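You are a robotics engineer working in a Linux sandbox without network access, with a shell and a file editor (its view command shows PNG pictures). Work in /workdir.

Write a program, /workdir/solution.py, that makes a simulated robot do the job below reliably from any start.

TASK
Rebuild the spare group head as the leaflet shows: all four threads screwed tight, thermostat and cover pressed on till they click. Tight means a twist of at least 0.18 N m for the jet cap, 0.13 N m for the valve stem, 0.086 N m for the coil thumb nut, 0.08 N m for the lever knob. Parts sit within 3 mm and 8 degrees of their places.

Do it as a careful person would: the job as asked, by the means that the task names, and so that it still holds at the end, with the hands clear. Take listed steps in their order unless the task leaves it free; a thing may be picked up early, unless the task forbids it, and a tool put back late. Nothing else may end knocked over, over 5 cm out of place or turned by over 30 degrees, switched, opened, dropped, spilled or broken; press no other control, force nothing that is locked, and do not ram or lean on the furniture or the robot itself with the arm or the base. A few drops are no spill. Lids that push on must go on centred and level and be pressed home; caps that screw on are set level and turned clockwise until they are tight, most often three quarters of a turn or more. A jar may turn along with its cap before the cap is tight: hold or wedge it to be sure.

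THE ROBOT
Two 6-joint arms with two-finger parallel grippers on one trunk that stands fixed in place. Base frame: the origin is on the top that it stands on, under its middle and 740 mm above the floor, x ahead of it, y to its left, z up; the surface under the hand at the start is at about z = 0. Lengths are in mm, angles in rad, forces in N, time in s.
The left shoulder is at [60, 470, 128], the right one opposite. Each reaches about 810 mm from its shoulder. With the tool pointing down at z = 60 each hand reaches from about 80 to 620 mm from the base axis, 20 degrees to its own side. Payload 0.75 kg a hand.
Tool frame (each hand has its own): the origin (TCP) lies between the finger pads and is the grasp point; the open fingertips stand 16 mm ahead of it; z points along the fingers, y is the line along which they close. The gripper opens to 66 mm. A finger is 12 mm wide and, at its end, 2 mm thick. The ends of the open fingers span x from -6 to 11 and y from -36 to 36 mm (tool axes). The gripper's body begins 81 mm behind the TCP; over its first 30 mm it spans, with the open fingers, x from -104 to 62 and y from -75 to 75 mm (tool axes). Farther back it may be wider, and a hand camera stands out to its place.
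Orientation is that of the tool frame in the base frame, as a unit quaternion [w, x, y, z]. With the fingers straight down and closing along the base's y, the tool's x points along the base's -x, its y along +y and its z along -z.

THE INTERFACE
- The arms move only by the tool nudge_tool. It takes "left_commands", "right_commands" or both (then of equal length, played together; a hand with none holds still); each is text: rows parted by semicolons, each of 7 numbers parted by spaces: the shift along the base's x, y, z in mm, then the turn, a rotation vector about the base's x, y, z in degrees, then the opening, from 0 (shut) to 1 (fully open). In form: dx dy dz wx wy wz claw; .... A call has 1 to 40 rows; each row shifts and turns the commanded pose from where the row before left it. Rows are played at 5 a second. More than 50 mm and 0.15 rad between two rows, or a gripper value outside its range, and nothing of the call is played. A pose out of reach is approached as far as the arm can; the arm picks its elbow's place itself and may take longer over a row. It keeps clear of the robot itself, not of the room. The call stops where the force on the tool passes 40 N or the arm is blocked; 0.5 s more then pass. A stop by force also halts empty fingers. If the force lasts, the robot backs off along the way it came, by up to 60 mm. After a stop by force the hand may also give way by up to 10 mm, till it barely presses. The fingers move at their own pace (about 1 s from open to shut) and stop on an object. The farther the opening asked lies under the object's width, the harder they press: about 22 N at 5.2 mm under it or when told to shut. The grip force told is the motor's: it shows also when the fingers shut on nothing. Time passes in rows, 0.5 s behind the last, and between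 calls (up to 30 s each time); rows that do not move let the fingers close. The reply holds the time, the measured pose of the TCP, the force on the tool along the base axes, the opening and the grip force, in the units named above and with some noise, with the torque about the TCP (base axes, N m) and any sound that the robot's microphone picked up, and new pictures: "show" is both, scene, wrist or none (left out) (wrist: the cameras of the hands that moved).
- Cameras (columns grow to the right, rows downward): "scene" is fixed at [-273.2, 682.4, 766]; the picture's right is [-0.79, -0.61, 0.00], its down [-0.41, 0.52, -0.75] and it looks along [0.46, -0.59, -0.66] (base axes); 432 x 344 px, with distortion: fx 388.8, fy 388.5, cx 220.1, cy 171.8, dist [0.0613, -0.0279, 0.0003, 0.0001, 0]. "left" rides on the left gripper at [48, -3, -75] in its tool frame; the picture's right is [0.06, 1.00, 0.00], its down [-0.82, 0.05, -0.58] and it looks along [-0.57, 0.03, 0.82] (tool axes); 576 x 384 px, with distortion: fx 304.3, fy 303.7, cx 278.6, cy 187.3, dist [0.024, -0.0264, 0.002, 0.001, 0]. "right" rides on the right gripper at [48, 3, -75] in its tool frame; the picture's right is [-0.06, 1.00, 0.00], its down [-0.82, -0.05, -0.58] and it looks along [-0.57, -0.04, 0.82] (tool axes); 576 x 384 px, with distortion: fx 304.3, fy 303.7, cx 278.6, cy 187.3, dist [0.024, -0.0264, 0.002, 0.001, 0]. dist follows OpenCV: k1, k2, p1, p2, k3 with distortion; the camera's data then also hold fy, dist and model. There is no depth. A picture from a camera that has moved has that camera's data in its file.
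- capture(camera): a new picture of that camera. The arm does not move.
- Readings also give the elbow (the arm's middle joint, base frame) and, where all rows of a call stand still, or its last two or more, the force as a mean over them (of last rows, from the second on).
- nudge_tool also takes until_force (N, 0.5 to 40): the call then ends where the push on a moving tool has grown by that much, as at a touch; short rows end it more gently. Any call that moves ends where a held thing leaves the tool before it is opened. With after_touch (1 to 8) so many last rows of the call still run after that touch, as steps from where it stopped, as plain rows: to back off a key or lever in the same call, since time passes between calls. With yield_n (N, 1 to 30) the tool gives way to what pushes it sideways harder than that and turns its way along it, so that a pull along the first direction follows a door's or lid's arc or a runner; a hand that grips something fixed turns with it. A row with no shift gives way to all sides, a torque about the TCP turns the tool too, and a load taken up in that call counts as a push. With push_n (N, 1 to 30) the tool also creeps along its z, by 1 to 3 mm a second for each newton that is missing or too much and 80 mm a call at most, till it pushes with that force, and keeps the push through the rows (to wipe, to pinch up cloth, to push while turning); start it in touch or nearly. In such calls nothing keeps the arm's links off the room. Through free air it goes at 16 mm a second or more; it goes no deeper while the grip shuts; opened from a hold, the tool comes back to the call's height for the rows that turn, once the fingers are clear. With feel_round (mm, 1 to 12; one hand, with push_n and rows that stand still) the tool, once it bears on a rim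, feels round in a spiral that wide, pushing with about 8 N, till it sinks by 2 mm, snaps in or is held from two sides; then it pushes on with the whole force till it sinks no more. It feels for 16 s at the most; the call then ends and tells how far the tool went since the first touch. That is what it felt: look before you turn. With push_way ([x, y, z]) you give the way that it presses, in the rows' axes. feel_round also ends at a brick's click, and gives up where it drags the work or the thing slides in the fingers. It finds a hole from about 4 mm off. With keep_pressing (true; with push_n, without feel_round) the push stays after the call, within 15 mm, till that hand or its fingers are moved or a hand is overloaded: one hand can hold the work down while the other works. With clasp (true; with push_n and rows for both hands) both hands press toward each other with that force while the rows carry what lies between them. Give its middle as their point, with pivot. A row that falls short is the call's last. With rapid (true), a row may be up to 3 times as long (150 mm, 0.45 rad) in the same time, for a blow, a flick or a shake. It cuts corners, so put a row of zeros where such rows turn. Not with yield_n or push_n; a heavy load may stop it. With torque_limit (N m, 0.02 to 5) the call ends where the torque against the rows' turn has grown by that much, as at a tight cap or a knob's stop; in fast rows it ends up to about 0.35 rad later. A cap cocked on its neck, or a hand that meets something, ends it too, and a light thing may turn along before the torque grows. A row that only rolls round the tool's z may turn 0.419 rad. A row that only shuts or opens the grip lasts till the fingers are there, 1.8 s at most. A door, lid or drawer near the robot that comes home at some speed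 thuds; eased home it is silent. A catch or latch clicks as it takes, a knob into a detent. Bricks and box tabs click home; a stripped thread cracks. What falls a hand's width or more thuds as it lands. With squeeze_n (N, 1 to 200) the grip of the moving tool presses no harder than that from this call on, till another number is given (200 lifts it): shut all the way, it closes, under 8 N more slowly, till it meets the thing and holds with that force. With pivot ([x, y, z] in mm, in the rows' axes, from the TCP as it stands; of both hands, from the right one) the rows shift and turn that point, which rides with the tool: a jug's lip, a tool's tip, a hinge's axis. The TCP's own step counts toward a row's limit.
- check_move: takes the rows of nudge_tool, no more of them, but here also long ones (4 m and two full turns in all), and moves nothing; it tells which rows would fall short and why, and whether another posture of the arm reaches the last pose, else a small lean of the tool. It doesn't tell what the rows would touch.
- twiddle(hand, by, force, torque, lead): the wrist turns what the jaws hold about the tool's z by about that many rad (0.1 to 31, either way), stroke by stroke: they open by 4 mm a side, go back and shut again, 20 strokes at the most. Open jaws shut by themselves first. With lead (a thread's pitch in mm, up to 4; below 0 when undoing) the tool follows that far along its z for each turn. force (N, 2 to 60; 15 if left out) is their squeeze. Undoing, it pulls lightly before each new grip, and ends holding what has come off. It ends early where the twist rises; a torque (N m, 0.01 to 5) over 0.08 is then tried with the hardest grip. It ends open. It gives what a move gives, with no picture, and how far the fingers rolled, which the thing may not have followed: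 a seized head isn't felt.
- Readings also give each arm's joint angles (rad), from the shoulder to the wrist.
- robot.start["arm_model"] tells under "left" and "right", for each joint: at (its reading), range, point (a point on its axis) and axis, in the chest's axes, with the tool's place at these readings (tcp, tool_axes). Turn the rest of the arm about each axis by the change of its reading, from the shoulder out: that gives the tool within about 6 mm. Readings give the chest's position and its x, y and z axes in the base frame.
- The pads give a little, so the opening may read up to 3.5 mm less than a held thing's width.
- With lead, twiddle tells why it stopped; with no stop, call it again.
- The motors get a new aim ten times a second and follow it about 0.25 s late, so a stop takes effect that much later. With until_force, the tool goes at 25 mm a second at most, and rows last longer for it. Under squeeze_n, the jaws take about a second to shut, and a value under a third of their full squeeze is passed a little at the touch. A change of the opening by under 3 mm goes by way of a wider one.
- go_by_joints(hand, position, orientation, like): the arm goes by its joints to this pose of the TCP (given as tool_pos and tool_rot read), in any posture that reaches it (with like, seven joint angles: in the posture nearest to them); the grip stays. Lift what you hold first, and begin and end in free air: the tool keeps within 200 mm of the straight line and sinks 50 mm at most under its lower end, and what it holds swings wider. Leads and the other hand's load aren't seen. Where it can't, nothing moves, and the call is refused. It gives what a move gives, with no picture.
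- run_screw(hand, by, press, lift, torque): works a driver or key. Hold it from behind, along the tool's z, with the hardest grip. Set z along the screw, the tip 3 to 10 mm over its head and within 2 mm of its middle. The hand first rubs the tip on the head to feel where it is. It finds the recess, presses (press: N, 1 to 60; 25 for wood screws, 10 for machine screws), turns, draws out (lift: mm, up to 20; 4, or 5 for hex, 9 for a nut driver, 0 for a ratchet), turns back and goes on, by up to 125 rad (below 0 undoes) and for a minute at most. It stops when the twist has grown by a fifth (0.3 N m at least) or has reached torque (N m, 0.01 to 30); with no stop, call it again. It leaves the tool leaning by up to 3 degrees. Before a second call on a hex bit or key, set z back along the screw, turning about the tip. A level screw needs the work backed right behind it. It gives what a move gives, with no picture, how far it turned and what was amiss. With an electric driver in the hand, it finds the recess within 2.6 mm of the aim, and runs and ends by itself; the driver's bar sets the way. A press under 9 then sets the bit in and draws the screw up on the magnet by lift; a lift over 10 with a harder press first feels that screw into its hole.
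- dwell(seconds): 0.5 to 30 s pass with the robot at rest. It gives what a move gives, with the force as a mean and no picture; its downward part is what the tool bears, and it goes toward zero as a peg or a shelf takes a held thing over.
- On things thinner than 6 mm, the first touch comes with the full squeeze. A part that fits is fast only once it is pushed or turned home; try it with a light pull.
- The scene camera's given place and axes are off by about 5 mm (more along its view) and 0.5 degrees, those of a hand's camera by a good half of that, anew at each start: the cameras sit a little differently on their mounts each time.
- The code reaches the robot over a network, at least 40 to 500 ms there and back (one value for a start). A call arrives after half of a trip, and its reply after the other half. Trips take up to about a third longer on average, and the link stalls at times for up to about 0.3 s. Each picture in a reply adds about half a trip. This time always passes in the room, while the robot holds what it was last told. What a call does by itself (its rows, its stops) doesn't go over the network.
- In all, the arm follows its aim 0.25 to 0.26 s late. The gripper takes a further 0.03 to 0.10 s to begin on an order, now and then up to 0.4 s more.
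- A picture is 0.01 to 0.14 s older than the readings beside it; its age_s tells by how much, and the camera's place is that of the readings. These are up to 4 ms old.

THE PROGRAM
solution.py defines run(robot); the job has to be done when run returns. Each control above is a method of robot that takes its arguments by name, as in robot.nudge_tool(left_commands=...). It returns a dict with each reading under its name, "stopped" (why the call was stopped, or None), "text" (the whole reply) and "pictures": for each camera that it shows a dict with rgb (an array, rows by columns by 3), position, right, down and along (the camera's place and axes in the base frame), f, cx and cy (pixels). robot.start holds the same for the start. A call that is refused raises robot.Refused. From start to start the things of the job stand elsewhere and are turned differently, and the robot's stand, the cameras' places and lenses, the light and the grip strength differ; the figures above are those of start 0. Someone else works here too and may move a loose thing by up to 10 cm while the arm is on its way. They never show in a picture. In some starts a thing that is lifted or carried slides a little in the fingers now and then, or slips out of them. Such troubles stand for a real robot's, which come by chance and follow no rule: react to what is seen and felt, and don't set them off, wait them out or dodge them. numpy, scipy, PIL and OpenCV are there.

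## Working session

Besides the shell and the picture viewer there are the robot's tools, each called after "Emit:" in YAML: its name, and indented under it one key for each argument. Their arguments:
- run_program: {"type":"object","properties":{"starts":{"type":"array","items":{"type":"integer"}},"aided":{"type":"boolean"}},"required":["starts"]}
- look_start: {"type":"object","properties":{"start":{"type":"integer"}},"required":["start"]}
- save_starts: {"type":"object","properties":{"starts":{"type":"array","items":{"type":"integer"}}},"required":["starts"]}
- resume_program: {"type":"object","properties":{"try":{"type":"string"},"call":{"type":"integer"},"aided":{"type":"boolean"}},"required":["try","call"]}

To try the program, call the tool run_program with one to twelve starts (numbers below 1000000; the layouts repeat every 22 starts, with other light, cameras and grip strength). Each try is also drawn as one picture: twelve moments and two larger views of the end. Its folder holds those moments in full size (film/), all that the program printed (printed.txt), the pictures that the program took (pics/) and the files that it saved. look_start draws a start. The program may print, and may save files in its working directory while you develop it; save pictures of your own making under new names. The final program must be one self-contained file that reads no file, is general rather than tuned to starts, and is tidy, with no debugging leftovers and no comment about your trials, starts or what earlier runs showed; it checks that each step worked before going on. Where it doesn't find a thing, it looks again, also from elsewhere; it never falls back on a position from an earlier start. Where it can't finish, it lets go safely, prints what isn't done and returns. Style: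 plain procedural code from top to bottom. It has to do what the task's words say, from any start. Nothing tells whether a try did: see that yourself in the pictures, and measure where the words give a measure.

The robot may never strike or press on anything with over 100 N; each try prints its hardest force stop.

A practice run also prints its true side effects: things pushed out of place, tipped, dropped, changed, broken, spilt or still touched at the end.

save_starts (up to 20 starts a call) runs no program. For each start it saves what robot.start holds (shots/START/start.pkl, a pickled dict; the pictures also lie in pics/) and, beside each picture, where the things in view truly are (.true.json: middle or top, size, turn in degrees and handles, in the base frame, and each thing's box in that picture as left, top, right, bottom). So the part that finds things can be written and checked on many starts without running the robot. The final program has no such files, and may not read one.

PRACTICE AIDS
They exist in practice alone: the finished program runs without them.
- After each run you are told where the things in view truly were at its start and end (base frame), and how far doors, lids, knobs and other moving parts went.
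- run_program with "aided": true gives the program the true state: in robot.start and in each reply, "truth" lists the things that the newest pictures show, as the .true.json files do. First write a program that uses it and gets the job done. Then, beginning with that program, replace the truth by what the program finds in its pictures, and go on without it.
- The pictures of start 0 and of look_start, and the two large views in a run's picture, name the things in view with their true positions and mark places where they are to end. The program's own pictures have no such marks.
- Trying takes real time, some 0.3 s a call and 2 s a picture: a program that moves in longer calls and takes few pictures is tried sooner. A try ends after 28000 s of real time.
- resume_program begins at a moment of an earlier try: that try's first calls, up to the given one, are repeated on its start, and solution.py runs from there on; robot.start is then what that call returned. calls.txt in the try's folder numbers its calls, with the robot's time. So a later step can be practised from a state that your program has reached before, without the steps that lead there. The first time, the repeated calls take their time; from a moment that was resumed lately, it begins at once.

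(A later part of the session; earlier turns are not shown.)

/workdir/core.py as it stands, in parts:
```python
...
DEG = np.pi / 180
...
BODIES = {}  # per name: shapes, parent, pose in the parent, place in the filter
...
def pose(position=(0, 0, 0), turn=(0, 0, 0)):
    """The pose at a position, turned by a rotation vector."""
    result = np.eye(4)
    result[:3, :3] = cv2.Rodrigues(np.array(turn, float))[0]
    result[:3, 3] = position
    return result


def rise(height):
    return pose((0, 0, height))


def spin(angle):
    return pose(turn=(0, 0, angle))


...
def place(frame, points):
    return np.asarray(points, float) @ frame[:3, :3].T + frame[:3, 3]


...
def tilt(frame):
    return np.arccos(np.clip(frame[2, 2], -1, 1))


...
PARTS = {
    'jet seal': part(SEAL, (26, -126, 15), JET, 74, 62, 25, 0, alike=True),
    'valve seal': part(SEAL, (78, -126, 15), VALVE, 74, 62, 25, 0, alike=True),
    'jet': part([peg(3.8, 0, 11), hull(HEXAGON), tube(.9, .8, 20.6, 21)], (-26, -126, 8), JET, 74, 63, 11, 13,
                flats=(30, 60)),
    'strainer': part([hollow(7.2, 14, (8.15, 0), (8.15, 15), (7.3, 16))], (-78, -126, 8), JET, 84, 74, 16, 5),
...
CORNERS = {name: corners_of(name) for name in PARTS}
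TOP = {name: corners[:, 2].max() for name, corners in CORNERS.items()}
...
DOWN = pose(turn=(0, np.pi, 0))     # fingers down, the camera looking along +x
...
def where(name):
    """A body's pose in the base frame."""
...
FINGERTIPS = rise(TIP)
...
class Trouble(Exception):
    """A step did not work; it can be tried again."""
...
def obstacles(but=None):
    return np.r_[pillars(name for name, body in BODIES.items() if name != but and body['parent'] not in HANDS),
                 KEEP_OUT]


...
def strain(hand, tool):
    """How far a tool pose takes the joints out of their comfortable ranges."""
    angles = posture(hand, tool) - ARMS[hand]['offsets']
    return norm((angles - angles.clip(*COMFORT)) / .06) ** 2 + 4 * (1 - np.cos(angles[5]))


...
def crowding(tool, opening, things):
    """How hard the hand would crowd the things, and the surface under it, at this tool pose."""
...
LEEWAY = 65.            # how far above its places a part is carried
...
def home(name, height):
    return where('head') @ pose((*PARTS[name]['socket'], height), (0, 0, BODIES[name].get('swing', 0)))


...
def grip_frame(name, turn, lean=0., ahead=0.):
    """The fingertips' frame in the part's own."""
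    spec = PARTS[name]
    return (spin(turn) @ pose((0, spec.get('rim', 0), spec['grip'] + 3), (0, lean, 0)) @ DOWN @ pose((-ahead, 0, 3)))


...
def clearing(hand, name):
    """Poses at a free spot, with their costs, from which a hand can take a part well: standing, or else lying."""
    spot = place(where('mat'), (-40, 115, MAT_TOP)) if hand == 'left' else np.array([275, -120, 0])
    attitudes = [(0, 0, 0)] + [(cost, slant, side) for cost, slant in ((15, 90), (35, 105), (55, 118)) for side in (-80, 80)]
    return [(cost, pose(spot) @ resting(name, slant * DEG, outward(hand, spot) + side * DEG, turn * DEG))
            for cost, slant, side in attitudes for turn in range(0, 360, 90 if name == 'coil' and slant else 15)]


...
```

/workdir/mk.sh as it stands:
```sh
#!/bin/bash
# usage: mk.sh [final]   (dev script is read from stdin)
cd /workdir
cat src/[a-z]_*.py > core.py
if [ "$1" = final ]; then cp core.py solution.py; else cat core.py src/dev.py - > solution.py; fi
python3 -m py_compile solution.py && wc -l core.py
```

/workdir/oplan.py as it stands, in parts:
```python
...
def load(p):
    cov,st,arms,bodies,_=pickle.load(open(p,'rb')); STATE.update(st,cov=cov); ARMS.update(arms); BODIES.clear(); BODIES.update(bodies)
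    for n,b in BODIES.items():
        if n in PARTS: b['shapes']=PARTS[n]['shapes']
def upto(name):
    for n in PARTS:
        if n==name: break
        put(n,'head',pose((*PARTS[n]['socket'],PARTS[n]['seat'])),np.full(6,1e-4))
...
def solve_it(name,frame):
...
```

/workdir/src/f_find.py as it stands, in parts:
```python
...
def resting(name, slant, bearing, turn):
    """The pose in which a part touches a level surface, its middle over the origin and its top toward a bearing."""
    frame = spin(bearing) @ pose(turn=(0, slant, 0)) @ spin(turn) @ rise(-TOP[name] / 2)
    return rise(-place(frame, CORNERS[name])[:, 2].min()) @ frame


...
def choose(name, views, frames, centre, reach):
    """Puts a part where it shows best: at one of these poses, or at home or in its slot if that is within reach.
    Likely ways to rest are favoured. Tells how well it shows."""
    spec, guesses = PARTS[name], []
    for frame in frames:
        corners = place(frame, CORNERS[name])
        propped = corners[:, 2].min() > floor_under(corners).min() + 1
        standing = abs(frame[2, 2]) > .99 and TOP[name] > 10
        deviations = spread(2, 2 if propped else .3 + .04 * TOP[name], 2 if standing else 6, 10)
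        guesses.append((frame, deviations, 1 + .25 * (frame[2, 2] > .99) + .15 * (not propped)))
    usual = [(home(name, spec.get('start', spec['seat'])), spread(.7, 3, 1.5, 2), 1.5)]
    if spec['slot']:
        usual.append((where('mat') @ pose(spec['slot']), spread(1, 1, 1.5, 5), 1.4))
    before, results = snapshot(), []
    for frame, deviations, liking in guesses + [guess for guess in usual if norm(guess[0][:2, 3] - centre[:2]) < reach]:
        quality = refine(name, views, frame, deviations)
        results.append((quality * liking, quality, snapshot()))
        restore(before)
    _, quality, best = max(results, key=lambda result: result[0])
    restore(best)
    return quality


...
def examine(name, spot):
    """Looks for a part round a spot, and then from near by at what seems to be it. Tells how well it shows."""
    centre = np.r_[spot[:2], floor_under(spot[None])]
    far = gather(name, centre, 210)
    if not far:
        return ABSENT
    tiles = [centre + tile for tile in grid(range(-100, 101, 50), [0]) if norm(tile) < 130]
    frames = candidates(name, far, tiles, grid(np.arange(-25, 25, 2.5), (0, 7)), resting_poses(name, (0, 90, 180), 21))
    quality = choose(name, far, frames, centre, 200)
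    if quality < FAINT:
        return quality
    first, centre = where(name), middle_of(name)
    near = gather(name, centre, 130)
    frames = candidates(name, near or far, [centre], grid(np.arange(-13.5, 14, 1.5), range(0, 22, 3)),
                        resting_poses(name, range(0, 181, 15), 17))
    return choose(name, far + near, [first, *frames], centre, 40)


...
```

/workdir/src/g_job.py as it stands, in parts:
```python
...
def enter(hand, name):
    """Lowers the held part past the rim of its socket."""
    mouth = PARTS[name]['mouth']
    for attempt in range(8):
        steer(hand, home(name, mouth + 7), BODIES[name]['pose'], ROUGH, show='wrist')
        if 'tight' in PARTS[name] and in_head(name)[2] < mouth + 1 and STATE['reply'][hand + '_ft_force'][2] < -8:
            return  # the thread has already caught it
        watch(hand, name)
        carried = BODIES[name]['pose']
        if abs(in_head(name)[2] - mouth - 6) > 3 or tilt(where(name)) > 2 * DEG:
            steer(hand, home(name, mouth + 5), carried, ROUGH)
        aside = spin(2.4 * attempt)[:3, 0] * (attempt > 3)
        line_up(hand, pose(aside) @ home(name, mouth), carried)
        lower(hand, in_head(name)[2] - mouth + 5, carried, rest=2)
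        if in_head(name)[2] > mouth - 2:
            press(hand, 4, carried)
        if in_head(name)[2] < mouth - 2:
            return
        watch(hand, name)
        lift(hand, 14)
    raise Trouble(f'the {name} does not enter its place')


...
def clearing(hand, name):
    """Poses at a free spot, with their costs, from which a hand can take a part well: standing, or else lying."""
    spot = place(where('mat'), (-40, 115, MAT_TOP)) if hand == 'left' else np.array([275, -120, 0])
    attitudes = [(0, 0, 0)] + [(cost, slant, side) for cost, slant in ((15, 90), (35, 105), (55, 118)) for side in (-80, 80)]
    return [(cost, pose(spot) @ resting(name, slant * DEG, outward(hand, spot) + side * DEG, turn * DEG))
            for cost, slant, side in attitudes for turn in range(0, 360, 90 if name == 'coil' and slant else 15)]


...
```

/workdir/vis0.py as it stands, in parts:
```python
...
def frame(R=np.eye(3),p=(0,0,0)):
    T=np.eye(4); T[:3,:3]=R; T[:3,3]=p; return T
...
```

```bash
cd /workdir && export OPENBLAS_NUM_THREADS=1; cat > t8.py <<'E'
from oplan import *
name=sys.argv[1]
def parts(hand,frame,opening,things):
    tool=frame@inv(FINGERTIPS); return np.array([crowding(tool,opening,things),crowding(tool,opening,things[:0]),tilt(tool@DOWN)/DEG,max(strain(hand,tool),strain(hand,rise(LEEWAY)@tool)/2)])
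for run in('023_start44','023_start49'):
  load(sorted(glob.glob('runs/%s/ck*.pkl'%run))[0]); upto(name); things=obstacles(name); w=PARTS[name]['width']
  for spot in(place(where('mat'),(-40,115,8)),np.array([270,125,0.]),np.array([275,385,0.])):
    print(run,spot)
    for L in(45,-45,50,-50,40,-40):
        g=grip_frame(name,0,L*DEG,2)
        ly=min(((parts('left',pose(spot)@resting(name,90*DEG,b*DEG,t)@g,w+10,things),b) for b in range(0,360,15) for t in(0,np.pi)),key=lambda x:x[0][0]+x[0][3]+x[0][2]*(x[0][2]>53)*100)
        st=min(((parts('left',pose(spot)@spin(b*DEG)@g,w+6,things),b) for b in range(0,360,15)),key=lambda x:x[0][0]+x[0][3])
        hm=min(((parts('left',home(name,62)@spin(b*DEG)@g,w+6,things),b) for b in range(0,360,15)),key=lambda x:x[0][0]+x[0][3])
        print('  L',L,'lying',*ly,'stand',*st,'home',*hm)
E
python3 t8.py thermostat | head -24
```

```text
023_start44 [248. 302.   8.]
  L 45 lying [ 0.  0. 45.  7.] 75 stand [ 0.  0. 45.  1.] 45 home [369.   0.  45.   3.] 135
  L -45 lying [ 0.  0. 45.  1.] 45 stand [ 0.  0. 45.  7.] 255 home [342.   0.  45.   6.] 255
  L 50 lying [ 0.  0. 40.  7.] 75 stand [70. 70. 50.  0.] 45 home [469.   0.  50.   2.] 135
  L -50 lying [ 0.  0. 40.  1.] 45 stand [ 0.  0. 50. 10.] 255 home [435.   0.  50.   6.] 315
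  L 40 lying [ 0.  0. 50. 11.] 75 stand [ 0.  0. 40.  1.] 255 home [294.   0.  40.   3.] 135
  L -40 lying [429. 429.  50.   0.] 45 stand [ 0.  0. 40.  7.] 255 home [318.   0.  40.   5.] 315
023_start44 [270. 125.   0.]
  L 45 lying [72.  0. 45.  7.] 225 stand [517. 436.  45.   8.] 165 home [369.   0.  45.   3.] 135
  L -45 lying [1197. 1104.   45.    9.] 165 stand [34.  0. 45.  7.] 45 home [342.   0.  45.   6.] 255
  L 50 lying [26.  0. 40.  7.] 225 stand [3582. 3500.   50.   23.] 165 home [469.   0.  50.   2.] 135
  L -50 lying [84.  0. 40.  3.] 165 stand [64.  0. 50.  7.] 45 home [435.   0.  50.   6.] 315
  L 40 lying [123.   5.  50.   7.] 225 stand [69.  0. 40.  3.] 165 home [294.   0.  40.   3.] 135
  L -40 lying [5250. 5111.   50.   25.] 165 stand [10.  0. 40.  7.] 45 home [318.   0.  40.   5.] 315
023_start44 [275. 385.   0.]
  L 45 lying [ 0.  0. 45.  9.] 105 stand [ 0.  0. 45.  0.] 0 home [369.   0.  45.   3.] 135
  L -45 lying [63. 63. 45.  0.] 0 stand [ 0.  0. 45.  8.] 285 home [342.   0.  45.   6.] 255
  L 50 lying [ 0.  0. 40.  7.] 105 stand [1146. 1146.   50.    0.] 0 home [469.   0.  50.   2.] 135
  L -50 lying [ 0.  0. 40.  0.] 0 stand [ 0.  0. 50. 16.] 270 home [435.   0.  50.   6.] 315
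  L 40 lying [ 0.  0. 50. 18.] 90 stand [ 0.  0. 40.  0.] 0 home [294.   0.  40.   3.] 135
  L -40 lying [2134. 2134.   50.    0.] 0 stand [ 0.  0. 40.  7.] 285 home [318.   0.  40.   5.] 315
023_start49 [242. 309.   8.]
  L 45 lying [ 0.  0. 45.  7.] 75 stand [ 0.  0. 45.  1.] 30 home [243.   0.  45.  77.] 210
  L -45 lying [ 0.  0. 45.  0.] 30 stand [ 0.  0. 45.  7.] 255 home [256.   0.  45.  74.] 30
```

```bash
cd /workdir && export OPENBLAS_NUM_THREADS=1; python3 - <<'E'
p='src/g_job.py'; s=open(p).read()
old=s[s.index("    attitudes = [(0, 0, 0)]"):s.index("    return [(cost, pose(spot) @ resting")]
new='''    steady = norm(CORNERS[name][CORNERS[name][:, 2] < .5], axis=1).max() > 3.5
    attitudes = [(0 if steady else 100, 0, 0)] + [(cost, slant, side) for side in (-80, 80)
                                                  for cost, slant in ((40, 90), (60, 105), (80, 118))]
'''
s=s.replace(old,new)
s=s.replace("""    raise Trouble(f'the {name} does not enter its place')
""","""    if tilt(BODIES[name]['origin']) > 45 * DEG:  # it lay on its side, and its ends may have been confused
        BODIES[name]['suspect'] = BODIES[name]['origin'][:3, 2]
    raise Trouble(f'the {name} does not enter its place')
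""")
open(p,'w').write(s)
p='src/f_find.py'; s=open(p).read()
s=s.replace("""        guesses.append((frame, deviations, 1 + .25 * (frame[2, 2] > .99) + .15 * (not propped)))
""","""        suspect = frame[:3, 2] @ BODIES[name].get('suspect', (0, 0, 0)) > .7
        guesses.append((frame, deviations, 1 + .25 * (frame[2, 2] > .99) + .15 * (not propped) - .5 * suspect))
""")
s=s.replace("""    return choose(name, far + near, [first, *frames], centre, 40)
""","""    turned = first @ pose((0, 0, TOP[name]), (np.pi, 0, 0))
    return choose(name, far + near, [first, *frames] + [turned] * ('alike' not in PARTS[name]), centre, 40)
""")
open(p,'w').write(s)
E
./mk.sh final; (timeout 570 python3 ocover.py 0 24 > /tmp/a.txt 2>&1 & timeout 570 python3 ocover.py 1 24 > /tmp/b.txt 2>&1; wait); cat /tmp/a.txt /tmp/b.txt | cut -c1-330
```

```text
1678 core.py
jet seal      0: 111111111111 20: 111111111111 []
jet           0: 111111 90: 222222122222 180: 222222 []
jet cap       0: 111111 90: 212121211122 180: 222222 []
spring        0: 111111111111 90: 212221222222 []
first heater  0: 111111 90: 222221211222 180: 222222 []
thermostat    0: 111111 90: 333333333233 180: 333333 []
coil          0: 111111111111 90: 111111111111 []
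thumb nut     0: 111111111111 90: 212221211221 []
lever knob    0: 111111 84: 221222222222 180: L22222 [(180,[160,-1,0],'rd135-rd105-rd105-rd105-LOOP')]
strainer      0: 111111 90: 122221122211 180: 222222 []
plunger       0: 111111 90: 122221121211 180: 222222 []
valve stem    0: 111111 99: 222212222221 180: 222222 []
probe         0: 111111 90: 121212121212 180: 222222 []
washer        0: 111111111111 20: 111111111111 []
jacket        0: 111111111111 90: 111111112112 []
cover         0: 111111111111 20: 111111111111 []
```

```bash
cd /workdir && export OPENBLAS_NUM_THREADS=1; cat > t9.py <<'E'
from oplan import *
import core,inspect
src=inspect.getsource(core.clearing)
for spot in('275, -120, 0','290, -200, 0','200, -390, 0','300, -370, 0','280, -60, 0'):
    exec(src.replace('275, -120, 0',spot),core.__dict__); out=[]
    for run in('023_start44','023_start49','023_start53','023_start51'):
      for name,slant in(('lever knob',180),('jet cap',90)):
        load(sorted(glob.glob('runs/%s/ck*.pkl'%run))[0]); upto(name)
        out.append('-'.join(solve_it(name,pose((150,-140,0))@resting(name,slant*DEG,1,0))))
    print(spot,out,flush=True)
E
python3 t9.py; python3 - <<'E'
import json,glob
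for k in(0,4,7,9):
    T=json.load(open(glob.glob('/workdir/shots/%d/*scene*.true.json'%k)[0])) if glob.glob('/workdir/shots/%d/*scene*.true.json'%k) else json.load(open(glob.glob('/workdir/shots/%d/pics/*scene*.true.json'%k)[0]))
    T=T['things'] if isinstance(T,dict) else T
    print(k,[(t['name'],t.get('centre'),t.get('size')) for t in T if max(t.get('size',[0]))>90 and 'jacket' not in t['name'] and 'cover' not in t['name']])
E
```

```text
275, -120, 0 ['rd135-rd105-rd105-rd105-LOOP', 'rd105-rd105-rd105-rd105-LOOP', 'rd135-rd105-rd105-rd105-LOOP', 'rd105-rd105-rd105-rd105-LOOP', 'rd135-rd105-ri40', 'rd90-ri45', 'rd135-rd105-rd105-rd105-LOOP', 'rd105-rd105-rd105-rd105-LOOP']
290, -200, 0 ['rd135-rd120-rd120-rd120-LOOP', 'rd90-rd90-rd90-rd90-LOOP', 'rd135-rd120-rd120-rd120-LOOP', 'rd90-rd90-rd90-rd90-LOOP', 'rd135-rd120-rd120-rd120-LOOP', 'rd90-rd90-rd90-rd90-LOOP', 'rd135-rd120-rd120-rd120-LOOP', 'rd90-rd45-ri12']
200, -390, 0 ['rd135-ri50', 'rd90-rd90-rd90-rd90-LOOP', 'rd135-ri40', 'rd105-rd90-rd90-rd90-LOOP', 'rd135-ri40', 'rd90-ri45', 'rd135-ri40', 'rd105-rd120-rd120-rd120-LOOP']
300, -370, 0 ['rd135-ri40', 'rd105-rd90-ri45', 'rd135-ri45', 'rd105-rd90-rd90-rd90-LOOP', 'rd135-ri45', 'rd90-ri45', 'rd135-ri45', 'rd90-ri45']
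280, -60, 0 ['rd135-ld105-li45', 'rd105-ld105-li45', 'rd135-ld90-li45', 'rd105-ld105-li50', 'rd135-ld105-li45', 'rd105-ld75-li50', 'rd135-ld90-li45', 'rd105-ld105-li45']
0 [('spare group head', [143.0, 5.0, 50.0], [194.0, 144.0, 99.0])]
4 [('spare group head', [160.0, -15.0, 50.0], [194.0, 144.0, 99.0])]
7 [('spare group head', [173.0, 14.0, 50.0], [194.0, 144.0, 99.0])]
9 [('spare group head', [170.0, 7.0, 50.0], [194.0, 144.0, 99.0])]
```

```bash
cd /workdir && export OPENBLAS_NUM_THREADS=1; sed -i "s/else np.array(\[275, -120, 0\])/else place(where('head'), (70, 112, 0))/" src/g_job.py; ./mk.sh final; cat > t9.py <<'E'
from oplan import *
for run in('023_start44','023_start49','023_start53','023_start51','023_start48','023_start52'):
    out=[]
    for name,slant in(('lever knob',180),('lever knob',84),('jet cap',90),('probe',90)):
        load(sorted(glob.glob('runs/%s/ck*.pkl'%run))[0]); upto(name)
        out.append('-'.join(solve_it(name,pose((150,-140,0))@resting(name,slant*DEG,1,0))))
    print(out,flush=True)
E
python3 t9.py
```

```text
1678 core.py
['rd135-ld75-li45', 'rd90-ld75-li45', 'rd105-ld90-li50', 'rd105-ld105-li45']
['rd135-ld75-li45', 'rd90-ld90-li45', 'rd105-ld105-li50', 'rd105-ld105-li50']
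['rd135-ld90-li45', 'rd105-ld90-li45', 'rd105-ld105-li45', 'rd120-ld105-li45']
['rd135-ld90-li45', 'rd105-ld90-li45', 'rd105-ld105-li45', 'rd120-ld105-li45']
['rd135-ld90-li40', 'rd105-ld75-li45', 'rd105-ld105-li45', 'rd105-ld105-li45']
['rd135-ld105-li45', 'rd105-ld75-li45', 'rd105-ld105-li45', 'rd120-ld105-li45']
```

```bash
cd /workdir && ls && wc -l src/*.py solution.py && cat mk.sh
```

```text
__pycache__
ba0.py
bias.py
calls.py
core.py
df2.py
dim2.py
dim3.py
dimfit.py
dv.py
dv.sh
fake.py
ffit.py
ffit2.py
geo.py
head_fit.pkl
jl.py
kfit.py
kin0.py
lib0.py
loose.py
lv.sh
mat_fit.pkl
meas.py
mhead.py
mhead2.py
mk.sh
mmat.py
mont.py
oan.py
ocache.py
ocover.py
of.sh
of_base.txt
ofind.py
ojudge.py
olook.py
oplan.py
osp.py
osr.py
pics
plot.py
reach.py
rep.py
retry.py
runs
sagfit.py
shots
show.py
slides.py
solution.py
src
src_017
src_022
start0
t1.py
t2.py
t3.py
t4.py
t5.py
t6.py
t7.py
t8.py
t9.py
tr.py
tw.py
v
vis0.py
x1.py
   188 src/a_head.py
   159 src/b_things.py
   123 src/c_filter.py
   207 src/d_vision.py
   128 src/dev.py
   318 src/e_motion.py
   268 src/f_find.py
   415 src/g_job.py
  1678 solution.py
  3484 total
#!/bin/bash
# usage: mk.sh [final]   (dev script is read from stdin)
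cd /workdir
cat src/[a-z]_*.py > core.py
if [ "$1" = final ]; then cp core.py solution.py; else cat core.py src/dev.py - > solution.py; fi
python3 -m py_compile solution.py && wc -l core.py
```

```bash
cd /workdir && cat src/g_job.py
```

```text
# ---------------------------------------------------------------- handling

PITCH = 1.25            # of all four threads
SWING = 2.75            # how far the wrist rolls to either side
LEEWAY = 65.            # how far above its places a part is carried
WRIST_FRICTION = .08    # N m that the torque reading may hold beyond the true twist
STEEPEST = 52 * DEG     # how far the fingers may lean
LEANS = (0, 12, 18, 24, -12, -22)               # of the fingers against a part that stands ...
STRONG_LEANS = (33, 40, 45, 50, -33, -40, -45)  # ... and against one that lies


def home(name, height):
    return where('head') @ pose((*PARTS[name]['socket'], height), (0, 0, BODIES[name].get('swing', 0)))


def in_head(name):
    """Where a part's foot is, measured from its socket and in height from the table."""
    return (inv(home(name, 0)) @ where(name))[:3, 3]


def seated(name):
    """Whether a part sits upright in its place, or on the start of its thread."""
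    spec, foot = PARTS[name], in_head(name)
    return (norm(foot[:2]) < 2.5 and -3 < foot[2] - spec['seat'] < spec.get('start', spec['seat']) - spec['seat'] + 2.5
            and tilt(where(name)) < 6 * DEG and (name in STATE['clicked'] or not spec.get('click')))


def grip_frame(name, turn, lean=0., ahead=0.):
    """The fingertips' frame in the part's own."""
    spec = PARTS[name]
    return (spin(turn) @ pose((0, spec.get('rim', 0), spec['grip'] + 3), (0, lean, 0)) @ DOWN @ pose((-ahead, 0, 3)))


def side_grasps(name, leans):
    """Grasps across a part's axis from all sides, at these leans (in degrees) of the fingers against that axis."""
    spec, now = PARTS[name], where(name)
    first, step = spec.get('flats', (0, 15))
    if abs(now[2, 2]) < .99 and step < 90:
        first = np.arctan2(now[2, 1], now[2, 0]) / DEG
    grasps = [grip_frame(name, turn * DEG, lean * DEG, 0 if 'rim' in spec else 2)
              for turn in first + np.arange(0, 360, step) for lean in leans]
    if 'waist' in spec and tilt(now) > 20 * DEG:
        return [rise(spec['waist'][1] - spec['grip']) @ grasp for grasp in grasps]
    return grasps


def end_grasps(name):
    """Grasps from end to end."""
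    return [rise(TOP[name] / 2) @ spin(turn * DEG) @ pose(turn=(side * np.pi / 2, 0, 0)) @ DOWN @ pose((-2, 0, 3))
            for turn in range(0, 360, 15) for side in (-1, 1) if 10 < TOP[name] < FULL_OPENING - 5]


def span(name, grasp):
    """How wide a part is between the fingers."""
    spec = PARTS[name]
    if abs(grasp[2, 1]) > .7:
        return TOP[name]
    return spec['waist'][0] if 'waist' in spec and grasp[2, 3] > spec['grip'] + 10 else spec['width']


def plan(hand, name, grasps, ends, limit):
    """The grasp and the end pose that the arm reaches and that leave the hand most room. Each end has its own cost."""
    things, start = obstacles(name), where(name)
    floor = floor_under(middle_of(name)[None])[0]

    def burden(frame, opening):
        slope = frame[2, 1]
        if -frame[2, 2] < np.cos(STEEPEST) or abs(slope) > .52:
            return np.inf
        tool = frame @ inv(FINGERTIPS)
        return (crowding(tool, opening, things) + 12.5 * tilt(tool @ DOWN) + 100 * slope ** 2
                + max(strain(hand, tool), strain(hand, rise(LEEWAY) @ tool) / 2))

    starts, choices = [], []
    for grasp in grasps:
        opening = span(name, grasp) + 10
        tips = place(start @ grasp @ inv(FINGERTIPS), np.vstack(both_fingers(FINGER[:4], opening)))
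        short = max(0, floor + 1 - tips[:, 2].min())
        grasp = grasp @ rise(-short / max(.6, -(start @ grasp)[2, 2]))
        starts.append((burden(start @ grasp, opening) + 2 * short ** 2 + 20 * (abs(grasp[2, 1]) > .7), grasp))
    for cost, grasp in sorted(starts, key=lambda choice: choice[0])[:60]:
        if cost < limit:
            extra, end = min(((more + burden(end @ grasp, span(name, grasp) + 6), end) for more, end in ends),
                             key=lambda choice: choice[0])
            choices += [(cost + extra + more, margin, grasp, end) for more, margin in ((0, 12), (15, 5), (60, 0))]
    for cost, margin, grasp, end in sorted(choices, key=lambda choice: choice[0]):
        tools = []
        for frame in (start, end):
            tool = frame @ grasp @ inv(FINGERTIPS)
            inward = pose(-margin * spin(outward(hand, tool[:3, 3]))[:3, 0]) @ rise(-margin)
            tools += [rise(LEEWAY) @ tool, inward @ tool, rise(LEEWAY) @ tool]
        if cost < limit and reachable(hand, tools):
            return grasp, end
    return None, None


def above(frame, height):
    """A pose of the fingertips, drawn back upward without a shift along the line on which they close."""
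    way = np.array([0, 0, 1]) - frame[2, 1] * frame[:3, 1]
    return pose(height * way / way[2]) @ frame


def come_down(hand, name, grasp):
    """Brings the open fingers round a part, which has to show where it is expected."""
    width = BODIES[name]['span'] = span(name, grasp)
    depth = pillars([name])[:, 3].max() - (where(name) @ grasp)[2, 3]
    travel(hand, above(where(name) @ grasp, depth + 22), berth=75 + 100 * tilt(where(name) @ grasp @ DOWN),
           opening=width + 30, show='wrist')
    if look(hand, anchor_of(name), name, NUDGED) < ABSENT:
        raise Trouble(f'the {name} is not where it was')
    goal = where(name) @ grasp
    steer(hand, above(goal, depth + 7), FINGERTIPS, ROUGH, opening=width + 10)
    settle(hand, above(goal, depth + 5), FINGERTIPS, 2, 4)
    for attempt in range(4):
        if not steer(hand, above(goal, .3), FINGERTIPS) and STATE['reply']['stopped']:
            break
        if miss(hand, goal, FINGERTIPS)[2] < -1.2:
            steer(hand, goal, FINGERTIPS, FINE)
        error = miss(hand, goal, FINGERTIPS)
        if norm(error[:2]) < 1.5 + .3 * attempt and -1.2 - .2 * attempt < error[2] < 2:
            return
        steer(hand, above(goal, 9), FINGERTIPS)
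    raise Trouble(f'the fingers did not get round the {name}')


def holds(hand, name):
    return -4 < ARMS[hand]['opening'] - BODIES[name]['span'] < 3 and ARMS[hand]['opening'] > .6


def pick(hand, name, grasp):
    anchor = anchor_of(name)
    come_down(hand, name, grasp)
    fingers(hand, 0, squeeze_n=200)
    if not holds(hand, name):
        raise Trouble(f'the fingers missed the {name}')
    BODIES[name]['origin'] = where(name)
    attach(name, hand)
    contact = grasp @ pose((0, 0, -3))
    loosen(name, np.array([.3, 1, .2, 1.5 * DEG, 1 * DEG, .5 * DEG]), contact)
    inside, rows = BODIES[name]['pose'] @ contact, adjoint(inv(contact)) @ relative(name, hand)
    measure(rows[[1, 3]], [-inside[1, 3], inside[1, 2]], [.15, (2 if 'rim' in PARTS[name] else .5) * DEG])
    loosen('head' if anchor == 'head' else 'mat', spread(.7, 0, 0, .2))
    lift(hand, 18, rest=0)


def watch(hand, name):
    """Looks at the head and at how the carried part sits in the fingers."""
    if ARMS[hand]['opening'] < .6:
        raise Trouble(f'the {name} slipped out of the fingers')
    return look(hand, 'head', name, IN_FINGERS * (1 if holds(hand, name) else np.array([2, 1, 5, 1, 2, 1])))


def enter(hand, name):
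    """Lowers the held part past the rim of its socket."""
    mouth = PARTS[name]['mouth']
    for attempt in range(8):
        steer(hand, home(name, mouth + 7), BODIES[name]['pose'], ROUGH, show='wrist')
        if 'tight' in PARTS[name] and in_head(name)[2] < mouth + 1 and STATE['reply'][hand + '_ft_force'][2] < -8:
            return  # the thread has already caught it
        watch(hand, name)
        carried = BODIES[name]['pose']
        if abs(in_head(name)[2] - mouth - 6) > 3 or tilt(where(name)) > 2 * DEG:
            steer(hand, home(name, mouth + 5), carried, ROUGH)
        aside = spin(2.4 * attempt)[:3, 0] * (attempt > 3)
        line_up(hand, pose(aside) @ home(name, mouth), carried)
        lower(hand, in_head(name)[2] - mouth + 5, carried, rest=2)
        if in_head(name)[2] > mouth - 2:
            press(hand, 4, carried)
        if in_head(name)[2] < mouth - 2:
            return
        watch(hand, name)
        lift(hand, 14)
    if tilt(BODIES[name]['origin']) > 45 * DEG:  # it lay on its side, and its ends may have been confused
        BODIES[name]['suspect'] = BODIES[name]['origin'][:3, 2]
    raise Trouble(f'the {name} does not enter its place')


def insert(hand, name):
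    spec = PARTS[name]
    leaning = tilt(BODIES[name]['pose'] @ DOWN)
    if spec['socket'] == LEVER and where(name)[1, 3] > where('head')[1, 3]:  # round the open jacket, not over it
        beside = home(name, 150)
        beside[:2, 3] = where('head')[:2, 3] + (105, -45)
        travel(hand, beside, BODIES[name]['pose'])
    travel(hand, home(name, max(spec['mouth'] + 20, spec.get('over', 0))), BODIES[name]['pose'],
           berth=spec.get('rim', 0) + 75 + 100 * leaning, show='wrist')
    if watch(hand, name) < ABSENT - .1:
        raise Trouble(f'the {name} does not show in the fingers as it should')
    STATE['heard'] = []
    enter(hand, name)
    carried = BODIES[name]['pose']
    steer(hand, home(name, spec.get('start', spec['seat']) - 1.5), carried, pace=5, touch=True)
    for force in (8, 12, 16, 20, 24):
        if spec.get('click') and leaning < 30 * DEG and STATE['heard'][-1:] != ['snap']:
            press(hand, force, carried)
    ease(hand)


def release(hand, name):
    """Leaves a part in its place and checks that it shows there."""
    spec = PARTS[name]
    fingers(hand, BODIES[name]['span'] + 7)
    put(name, 'head', inv(where('head')) @ home(name, spec.get('start', spec['seat'])), spread(.4, 1, .7, 3))
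    withdraw(hand, name)
    if STATE['heard'][-1:] == ['snap']:
        STATE['clicked'].add(name)


def withdraw(hand, name):
    lift(hand, TOP[name] - PARTS[name]['grip'] + 14, rest=0)
    fingers(hand, 60, show='wrist')
    loosen('head', spread(.3, 0, 0, .2))
    if look(hand, 'head', name, spread(1.5, 4, 6, 3)) < 0 or not abs(in_head(name)[:2]).max() < 2.5:
        raise Trouble(f'the {name} does not show in its place')


def set_down(hand, name, frame):
    """Puts the held part down at a pose."""
    carried = BODIES[name]['pose']
    travel(hand, rise(20) @ frame, carried, berth=130)
    settle(hand, rise(15) @ frame, carried, 1, 4)
    steer(hand, rise(-1) @ frame, carried, pace=4, touch=True)
    ease(hand)
    fingers(hand, BODIES[name]['span'] + 10)
    attach(name, None)
    lift(hand, TOP[name] + 20)


def take_anew(hand, name, angle, squeeze):
    """Opens, winds the wrist back to an angle and grips the part again on its axis."""
    ease(hand)
    fingers(hand, PARTS[name]['width'] + 7)
    roll(hand, angle)
    turn = heading(where(hand) @ DOWN) - heading(where(name))
    settle(hand, where(name) @ grip_frame(name, turn), FINGERTIPS, 2.2, 2, tries=4)
    fingers(hand, 0, squeeze_n=squeeze)
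    if not holds(hand, name):
        raise Trouble(f'the fingers lost the {name} on its thread')


def tighten(hand, name):
    """Turns in small steps with the hardest grip. Tells whether the twist rose above what is asked for."""
    take_anew(hand, name, -.8, 200)
    wanted, readings = PARTS[name]['tight'] + WRIST_FRICTION, [0]
    for angle in np.arange(-.77, .8, .03):
        roll(hand, angle)
        readings.append(twist(hand))
        if min(readings[-2:]) > wanted:
            return True
    return np.sort(readings)[-3] > wanted


def screw(hand, name):
    """Turns a part down its thread, stroke by stroke, and tightens it."""
    spec, body = PARTS[name], BODIES[name]
    use(hand)
    put(name, 'head', pose((*spec['socket'], body.setdefault('height', spec['start']))), spread(.3, 1, .5, 3))
    come_down(hand, name, grip_frame(name, outward(hand, where(name)[:3, 3]) - heading(where(name))))
    for _ in range(int((spec['start'] - spec['seat']) / PITCH) + 6):
        put(name, 'head', pose((*spec['socket'], body['height'])), spread(.3, 1, .5, 3))
        take_anew(hand, name, -SWING, 16)
        lower(hand, PITCH, FINGERTIPS, rest=0)
        free = roll(hand, SWING, torque_limit=.1)
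        body['height'] = max(spec['seat'], body['height'] - PITCH * (wrist_angle(hand) + SWING) / (2 * np.pi))
        if not free and tighten(hand, name):
            break
    else:
        raise Trouble(f'the {name} does not tighten')
    ease(hand)
    fingers(hand, spec['width'] + 7)
    put(name, 'head', pose((*spec['socket'], body['height'])), spread(.3, 1, .5, 3))
    withdraw(hand, name)
    anchor_command(hand)
    if body['height'] > spec['seat'] + PITCH:
        raise Unfinished(f'the {name} binds on its thread')


# ---------------------------------------------------------------- the job

def stand_by(hand):
    side = -CLOCKWISE[hand]
    travel(hand, pose((200, 290 * side, 190)) @ spin(-side * 55 * DEG) @ DOWN, opening=FULL_OPENING)


def use(hand):
    """Gives the room over the head to one hand."""
    if STATE.get('working', hand) != hand:
        stand_by(STATE['working'])
    STATE['working'] = hand


def survey():
    """Finds the head and the parts. The first guesses only say where to look."""
    for hand in HANDS:
        calibrate_mount(hand)
    for hand in HANDS:
        anchor_command(hand)
    add_body('mat', MAT, None, pose((140, 265, 0), (0, 0, -np.pi / 2)), spread(1, .1, .03, 1))
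    add_body('head', HEAD, None, pose((155, 30, 0), (0, 0, -np.pi / 2)), spread(1, .1, .03, 1))
    for name, spec in PARTS.items():
        if spec['slot']:
            add_body(name, spec['shapes'], 'mat', pose(spec['slot']), spread(.3, .05, .3, .5))
    for name, spot in (('jacket', (220, -250)), ('cover', (62, -235))):
        add_body(name, PARTS[name]['shapes'], None, pose((*spot, MAT_TOP), (0, 0, -np.pi / 2)), spread(1, .1, .03, .01))
    use('right')
    head_found = locate('right', 'head', spread(25, 0, 0, 15), (280, 210))
    for name in ('jacket', 'cover'):
        if not locate('right', name, spread(20, 0, 0, 0), (260,)):
            STATE['strayed'].add(name)
    use('left')
    if not locate('left', 'mat', spread(20, 0, 0, 6), (300, 220)):
        STATE['strayed'].add('mat')
    if not locate('left', 'head', spread(0 if head_found else 40, 0, 0, 0 if head_found else 20), (280, 210)):
        STATE['strayed'].add('head')


def clearing(hand, name):
    """Poses at a free spot, with their costs, from which a hand can take a part well: standing, or else lying."""
    spot = place(where('mat'), (-40, 115, MAT_TOP)) if hand == 'left' else place(where('head'), (70, 112, 0))
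    steady = norm(CORNERS[name][CORNERS[name][:, 2] < .5], axis=1).max() > 3.5
    attitudes = [(0 if steady else 100, 0, 0)] + [(cost, slant, side) for side in (-80, 80)
                                                  for cost, slant in ((40, 90), (60, 105), (80, 118))]
    return [(cost, pose(spot) @ resting(name, slant * DEG, outward(hand, spot) + side * DEG, turn * DEG))
            for cost, slant, side in attitudes for turn in range(0, 360, 90 if name == 'coil' and slant else 15)]


def bring(name):
    """Takes a part to its place. One that lies awkwardly is only put down where it can be taken better."""
    spec, standing = PARTS[name], tilt(where(name)) < 20 * DEG
    first = spec.get('hand', 'left' if middle_of(name)[1] > -110 else 'right')
    BODIES[name]['swing'] = 0
    swings = range(0, 360, 360 if name == 'coil' and standing else spec.get('flats', (0, 30))[1])
    homes = [(8 * (swing > 0), home(name, spec['seat']) @ spin(swing * DEG)) for swing in swings]
    for hand in sorted(HANDS, key=lambda hand: hand != first):
        use(hand)
        grasps = side_grasps(name, LEANS if standing else LEANS + STRONG_LEANS)
        grasp, end = plan(hand, name, grasps, homes, 2000 if standing else 200)
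        if grasp is not None:
            BODIES[name]['swing'] = heading(inv(where('head')) @ end)
            pick(hand, name, grasp)
            insert(hand, name)
            release(hand, name)
            return
        grasps = side_grasps(name, range(-165, 166, 15)) + end_grasps(name)
        grasp, end = plan(hand, name, grasps, clearing(hand, name), 2000)
        if grasp is not None:
            pick(hand, name, grasp)
            set_down(hand, name, end)
            STATE['strayed'].add(name)
            return
    raise Unfinished(f'the {name} is out of reach')


def let_go(name):
    """Frees the working hand: a part that it still holds is put back where it was taken."""
    hand, body = STATE['working'], BODIES[name]
    follow(hand, [], rest=3)
    if body['parent'] == hand and ARMS[hand]['opening'] > .6 and ARMS[hand]['claw'] == 0:
        lift(hand, 25)
        set_down(hand, name, body['origin'])
    else:
        if body['parent'] == hand:
            put(name, None, where(name), np.full(6, 1e-4))
        fingers(hand, max(ARMS[hand]['opening'], body.get('span', 0) + 7))
        lift(hand, 40)
    anchor_command(hand)


def fit_part(name):
    """Works on a part until it is at home. After any trouble it is looked for afresh."""
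    troubled = False
    for _ in range(12):
        try:
            if troubled:
                let_go(name)
            for anchor in sorted(STATE['strayed'] & {'mat', 'head'}):
                use('left')
                if not locate('left', anchor, spread(45, 0, 0, 12), (340, 280, 210)):
                    raise Unfinished(f'the {anchor} is nowhere to be seen')
            if name in STATE['strayed']:
                find(name)
                STATE['strayed'].remove(name)
            troubled = False
            if not seated(name):
                bring(name)
            if seated(name):
                attach(name, 'head')
                if 'tight' in PARTS[name]:
                    screw(PARTS[name].get('driver', 'left'), name)
                return
        except Trouble as trouble:
            print(f'{name}: {trouble}')
            STATE['strayed'].add(name)
            troubled = True
    raise Unfinished(f'the {name} does not go into its place')


def run(robot):
    begin(robot)
    left = list(PARTS)
    try:
        survey()
        while left:
            fit_part(left[0])
            left.pop(0)
        print('The group head is rebuilt.')
    except (Trouble, Unfinished, robot.Refused) as reason:
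        print(f'Stopped: {reason}. Not done: {", ".join(left)}.')
    try:
        if left:
            let_go(left[0])
        stand_by(STATE['working'])
    except (Trouble, robot.Refused) as reason:
        print(f'The {STATE["working"]} hand is not clear: {reason}.')
```

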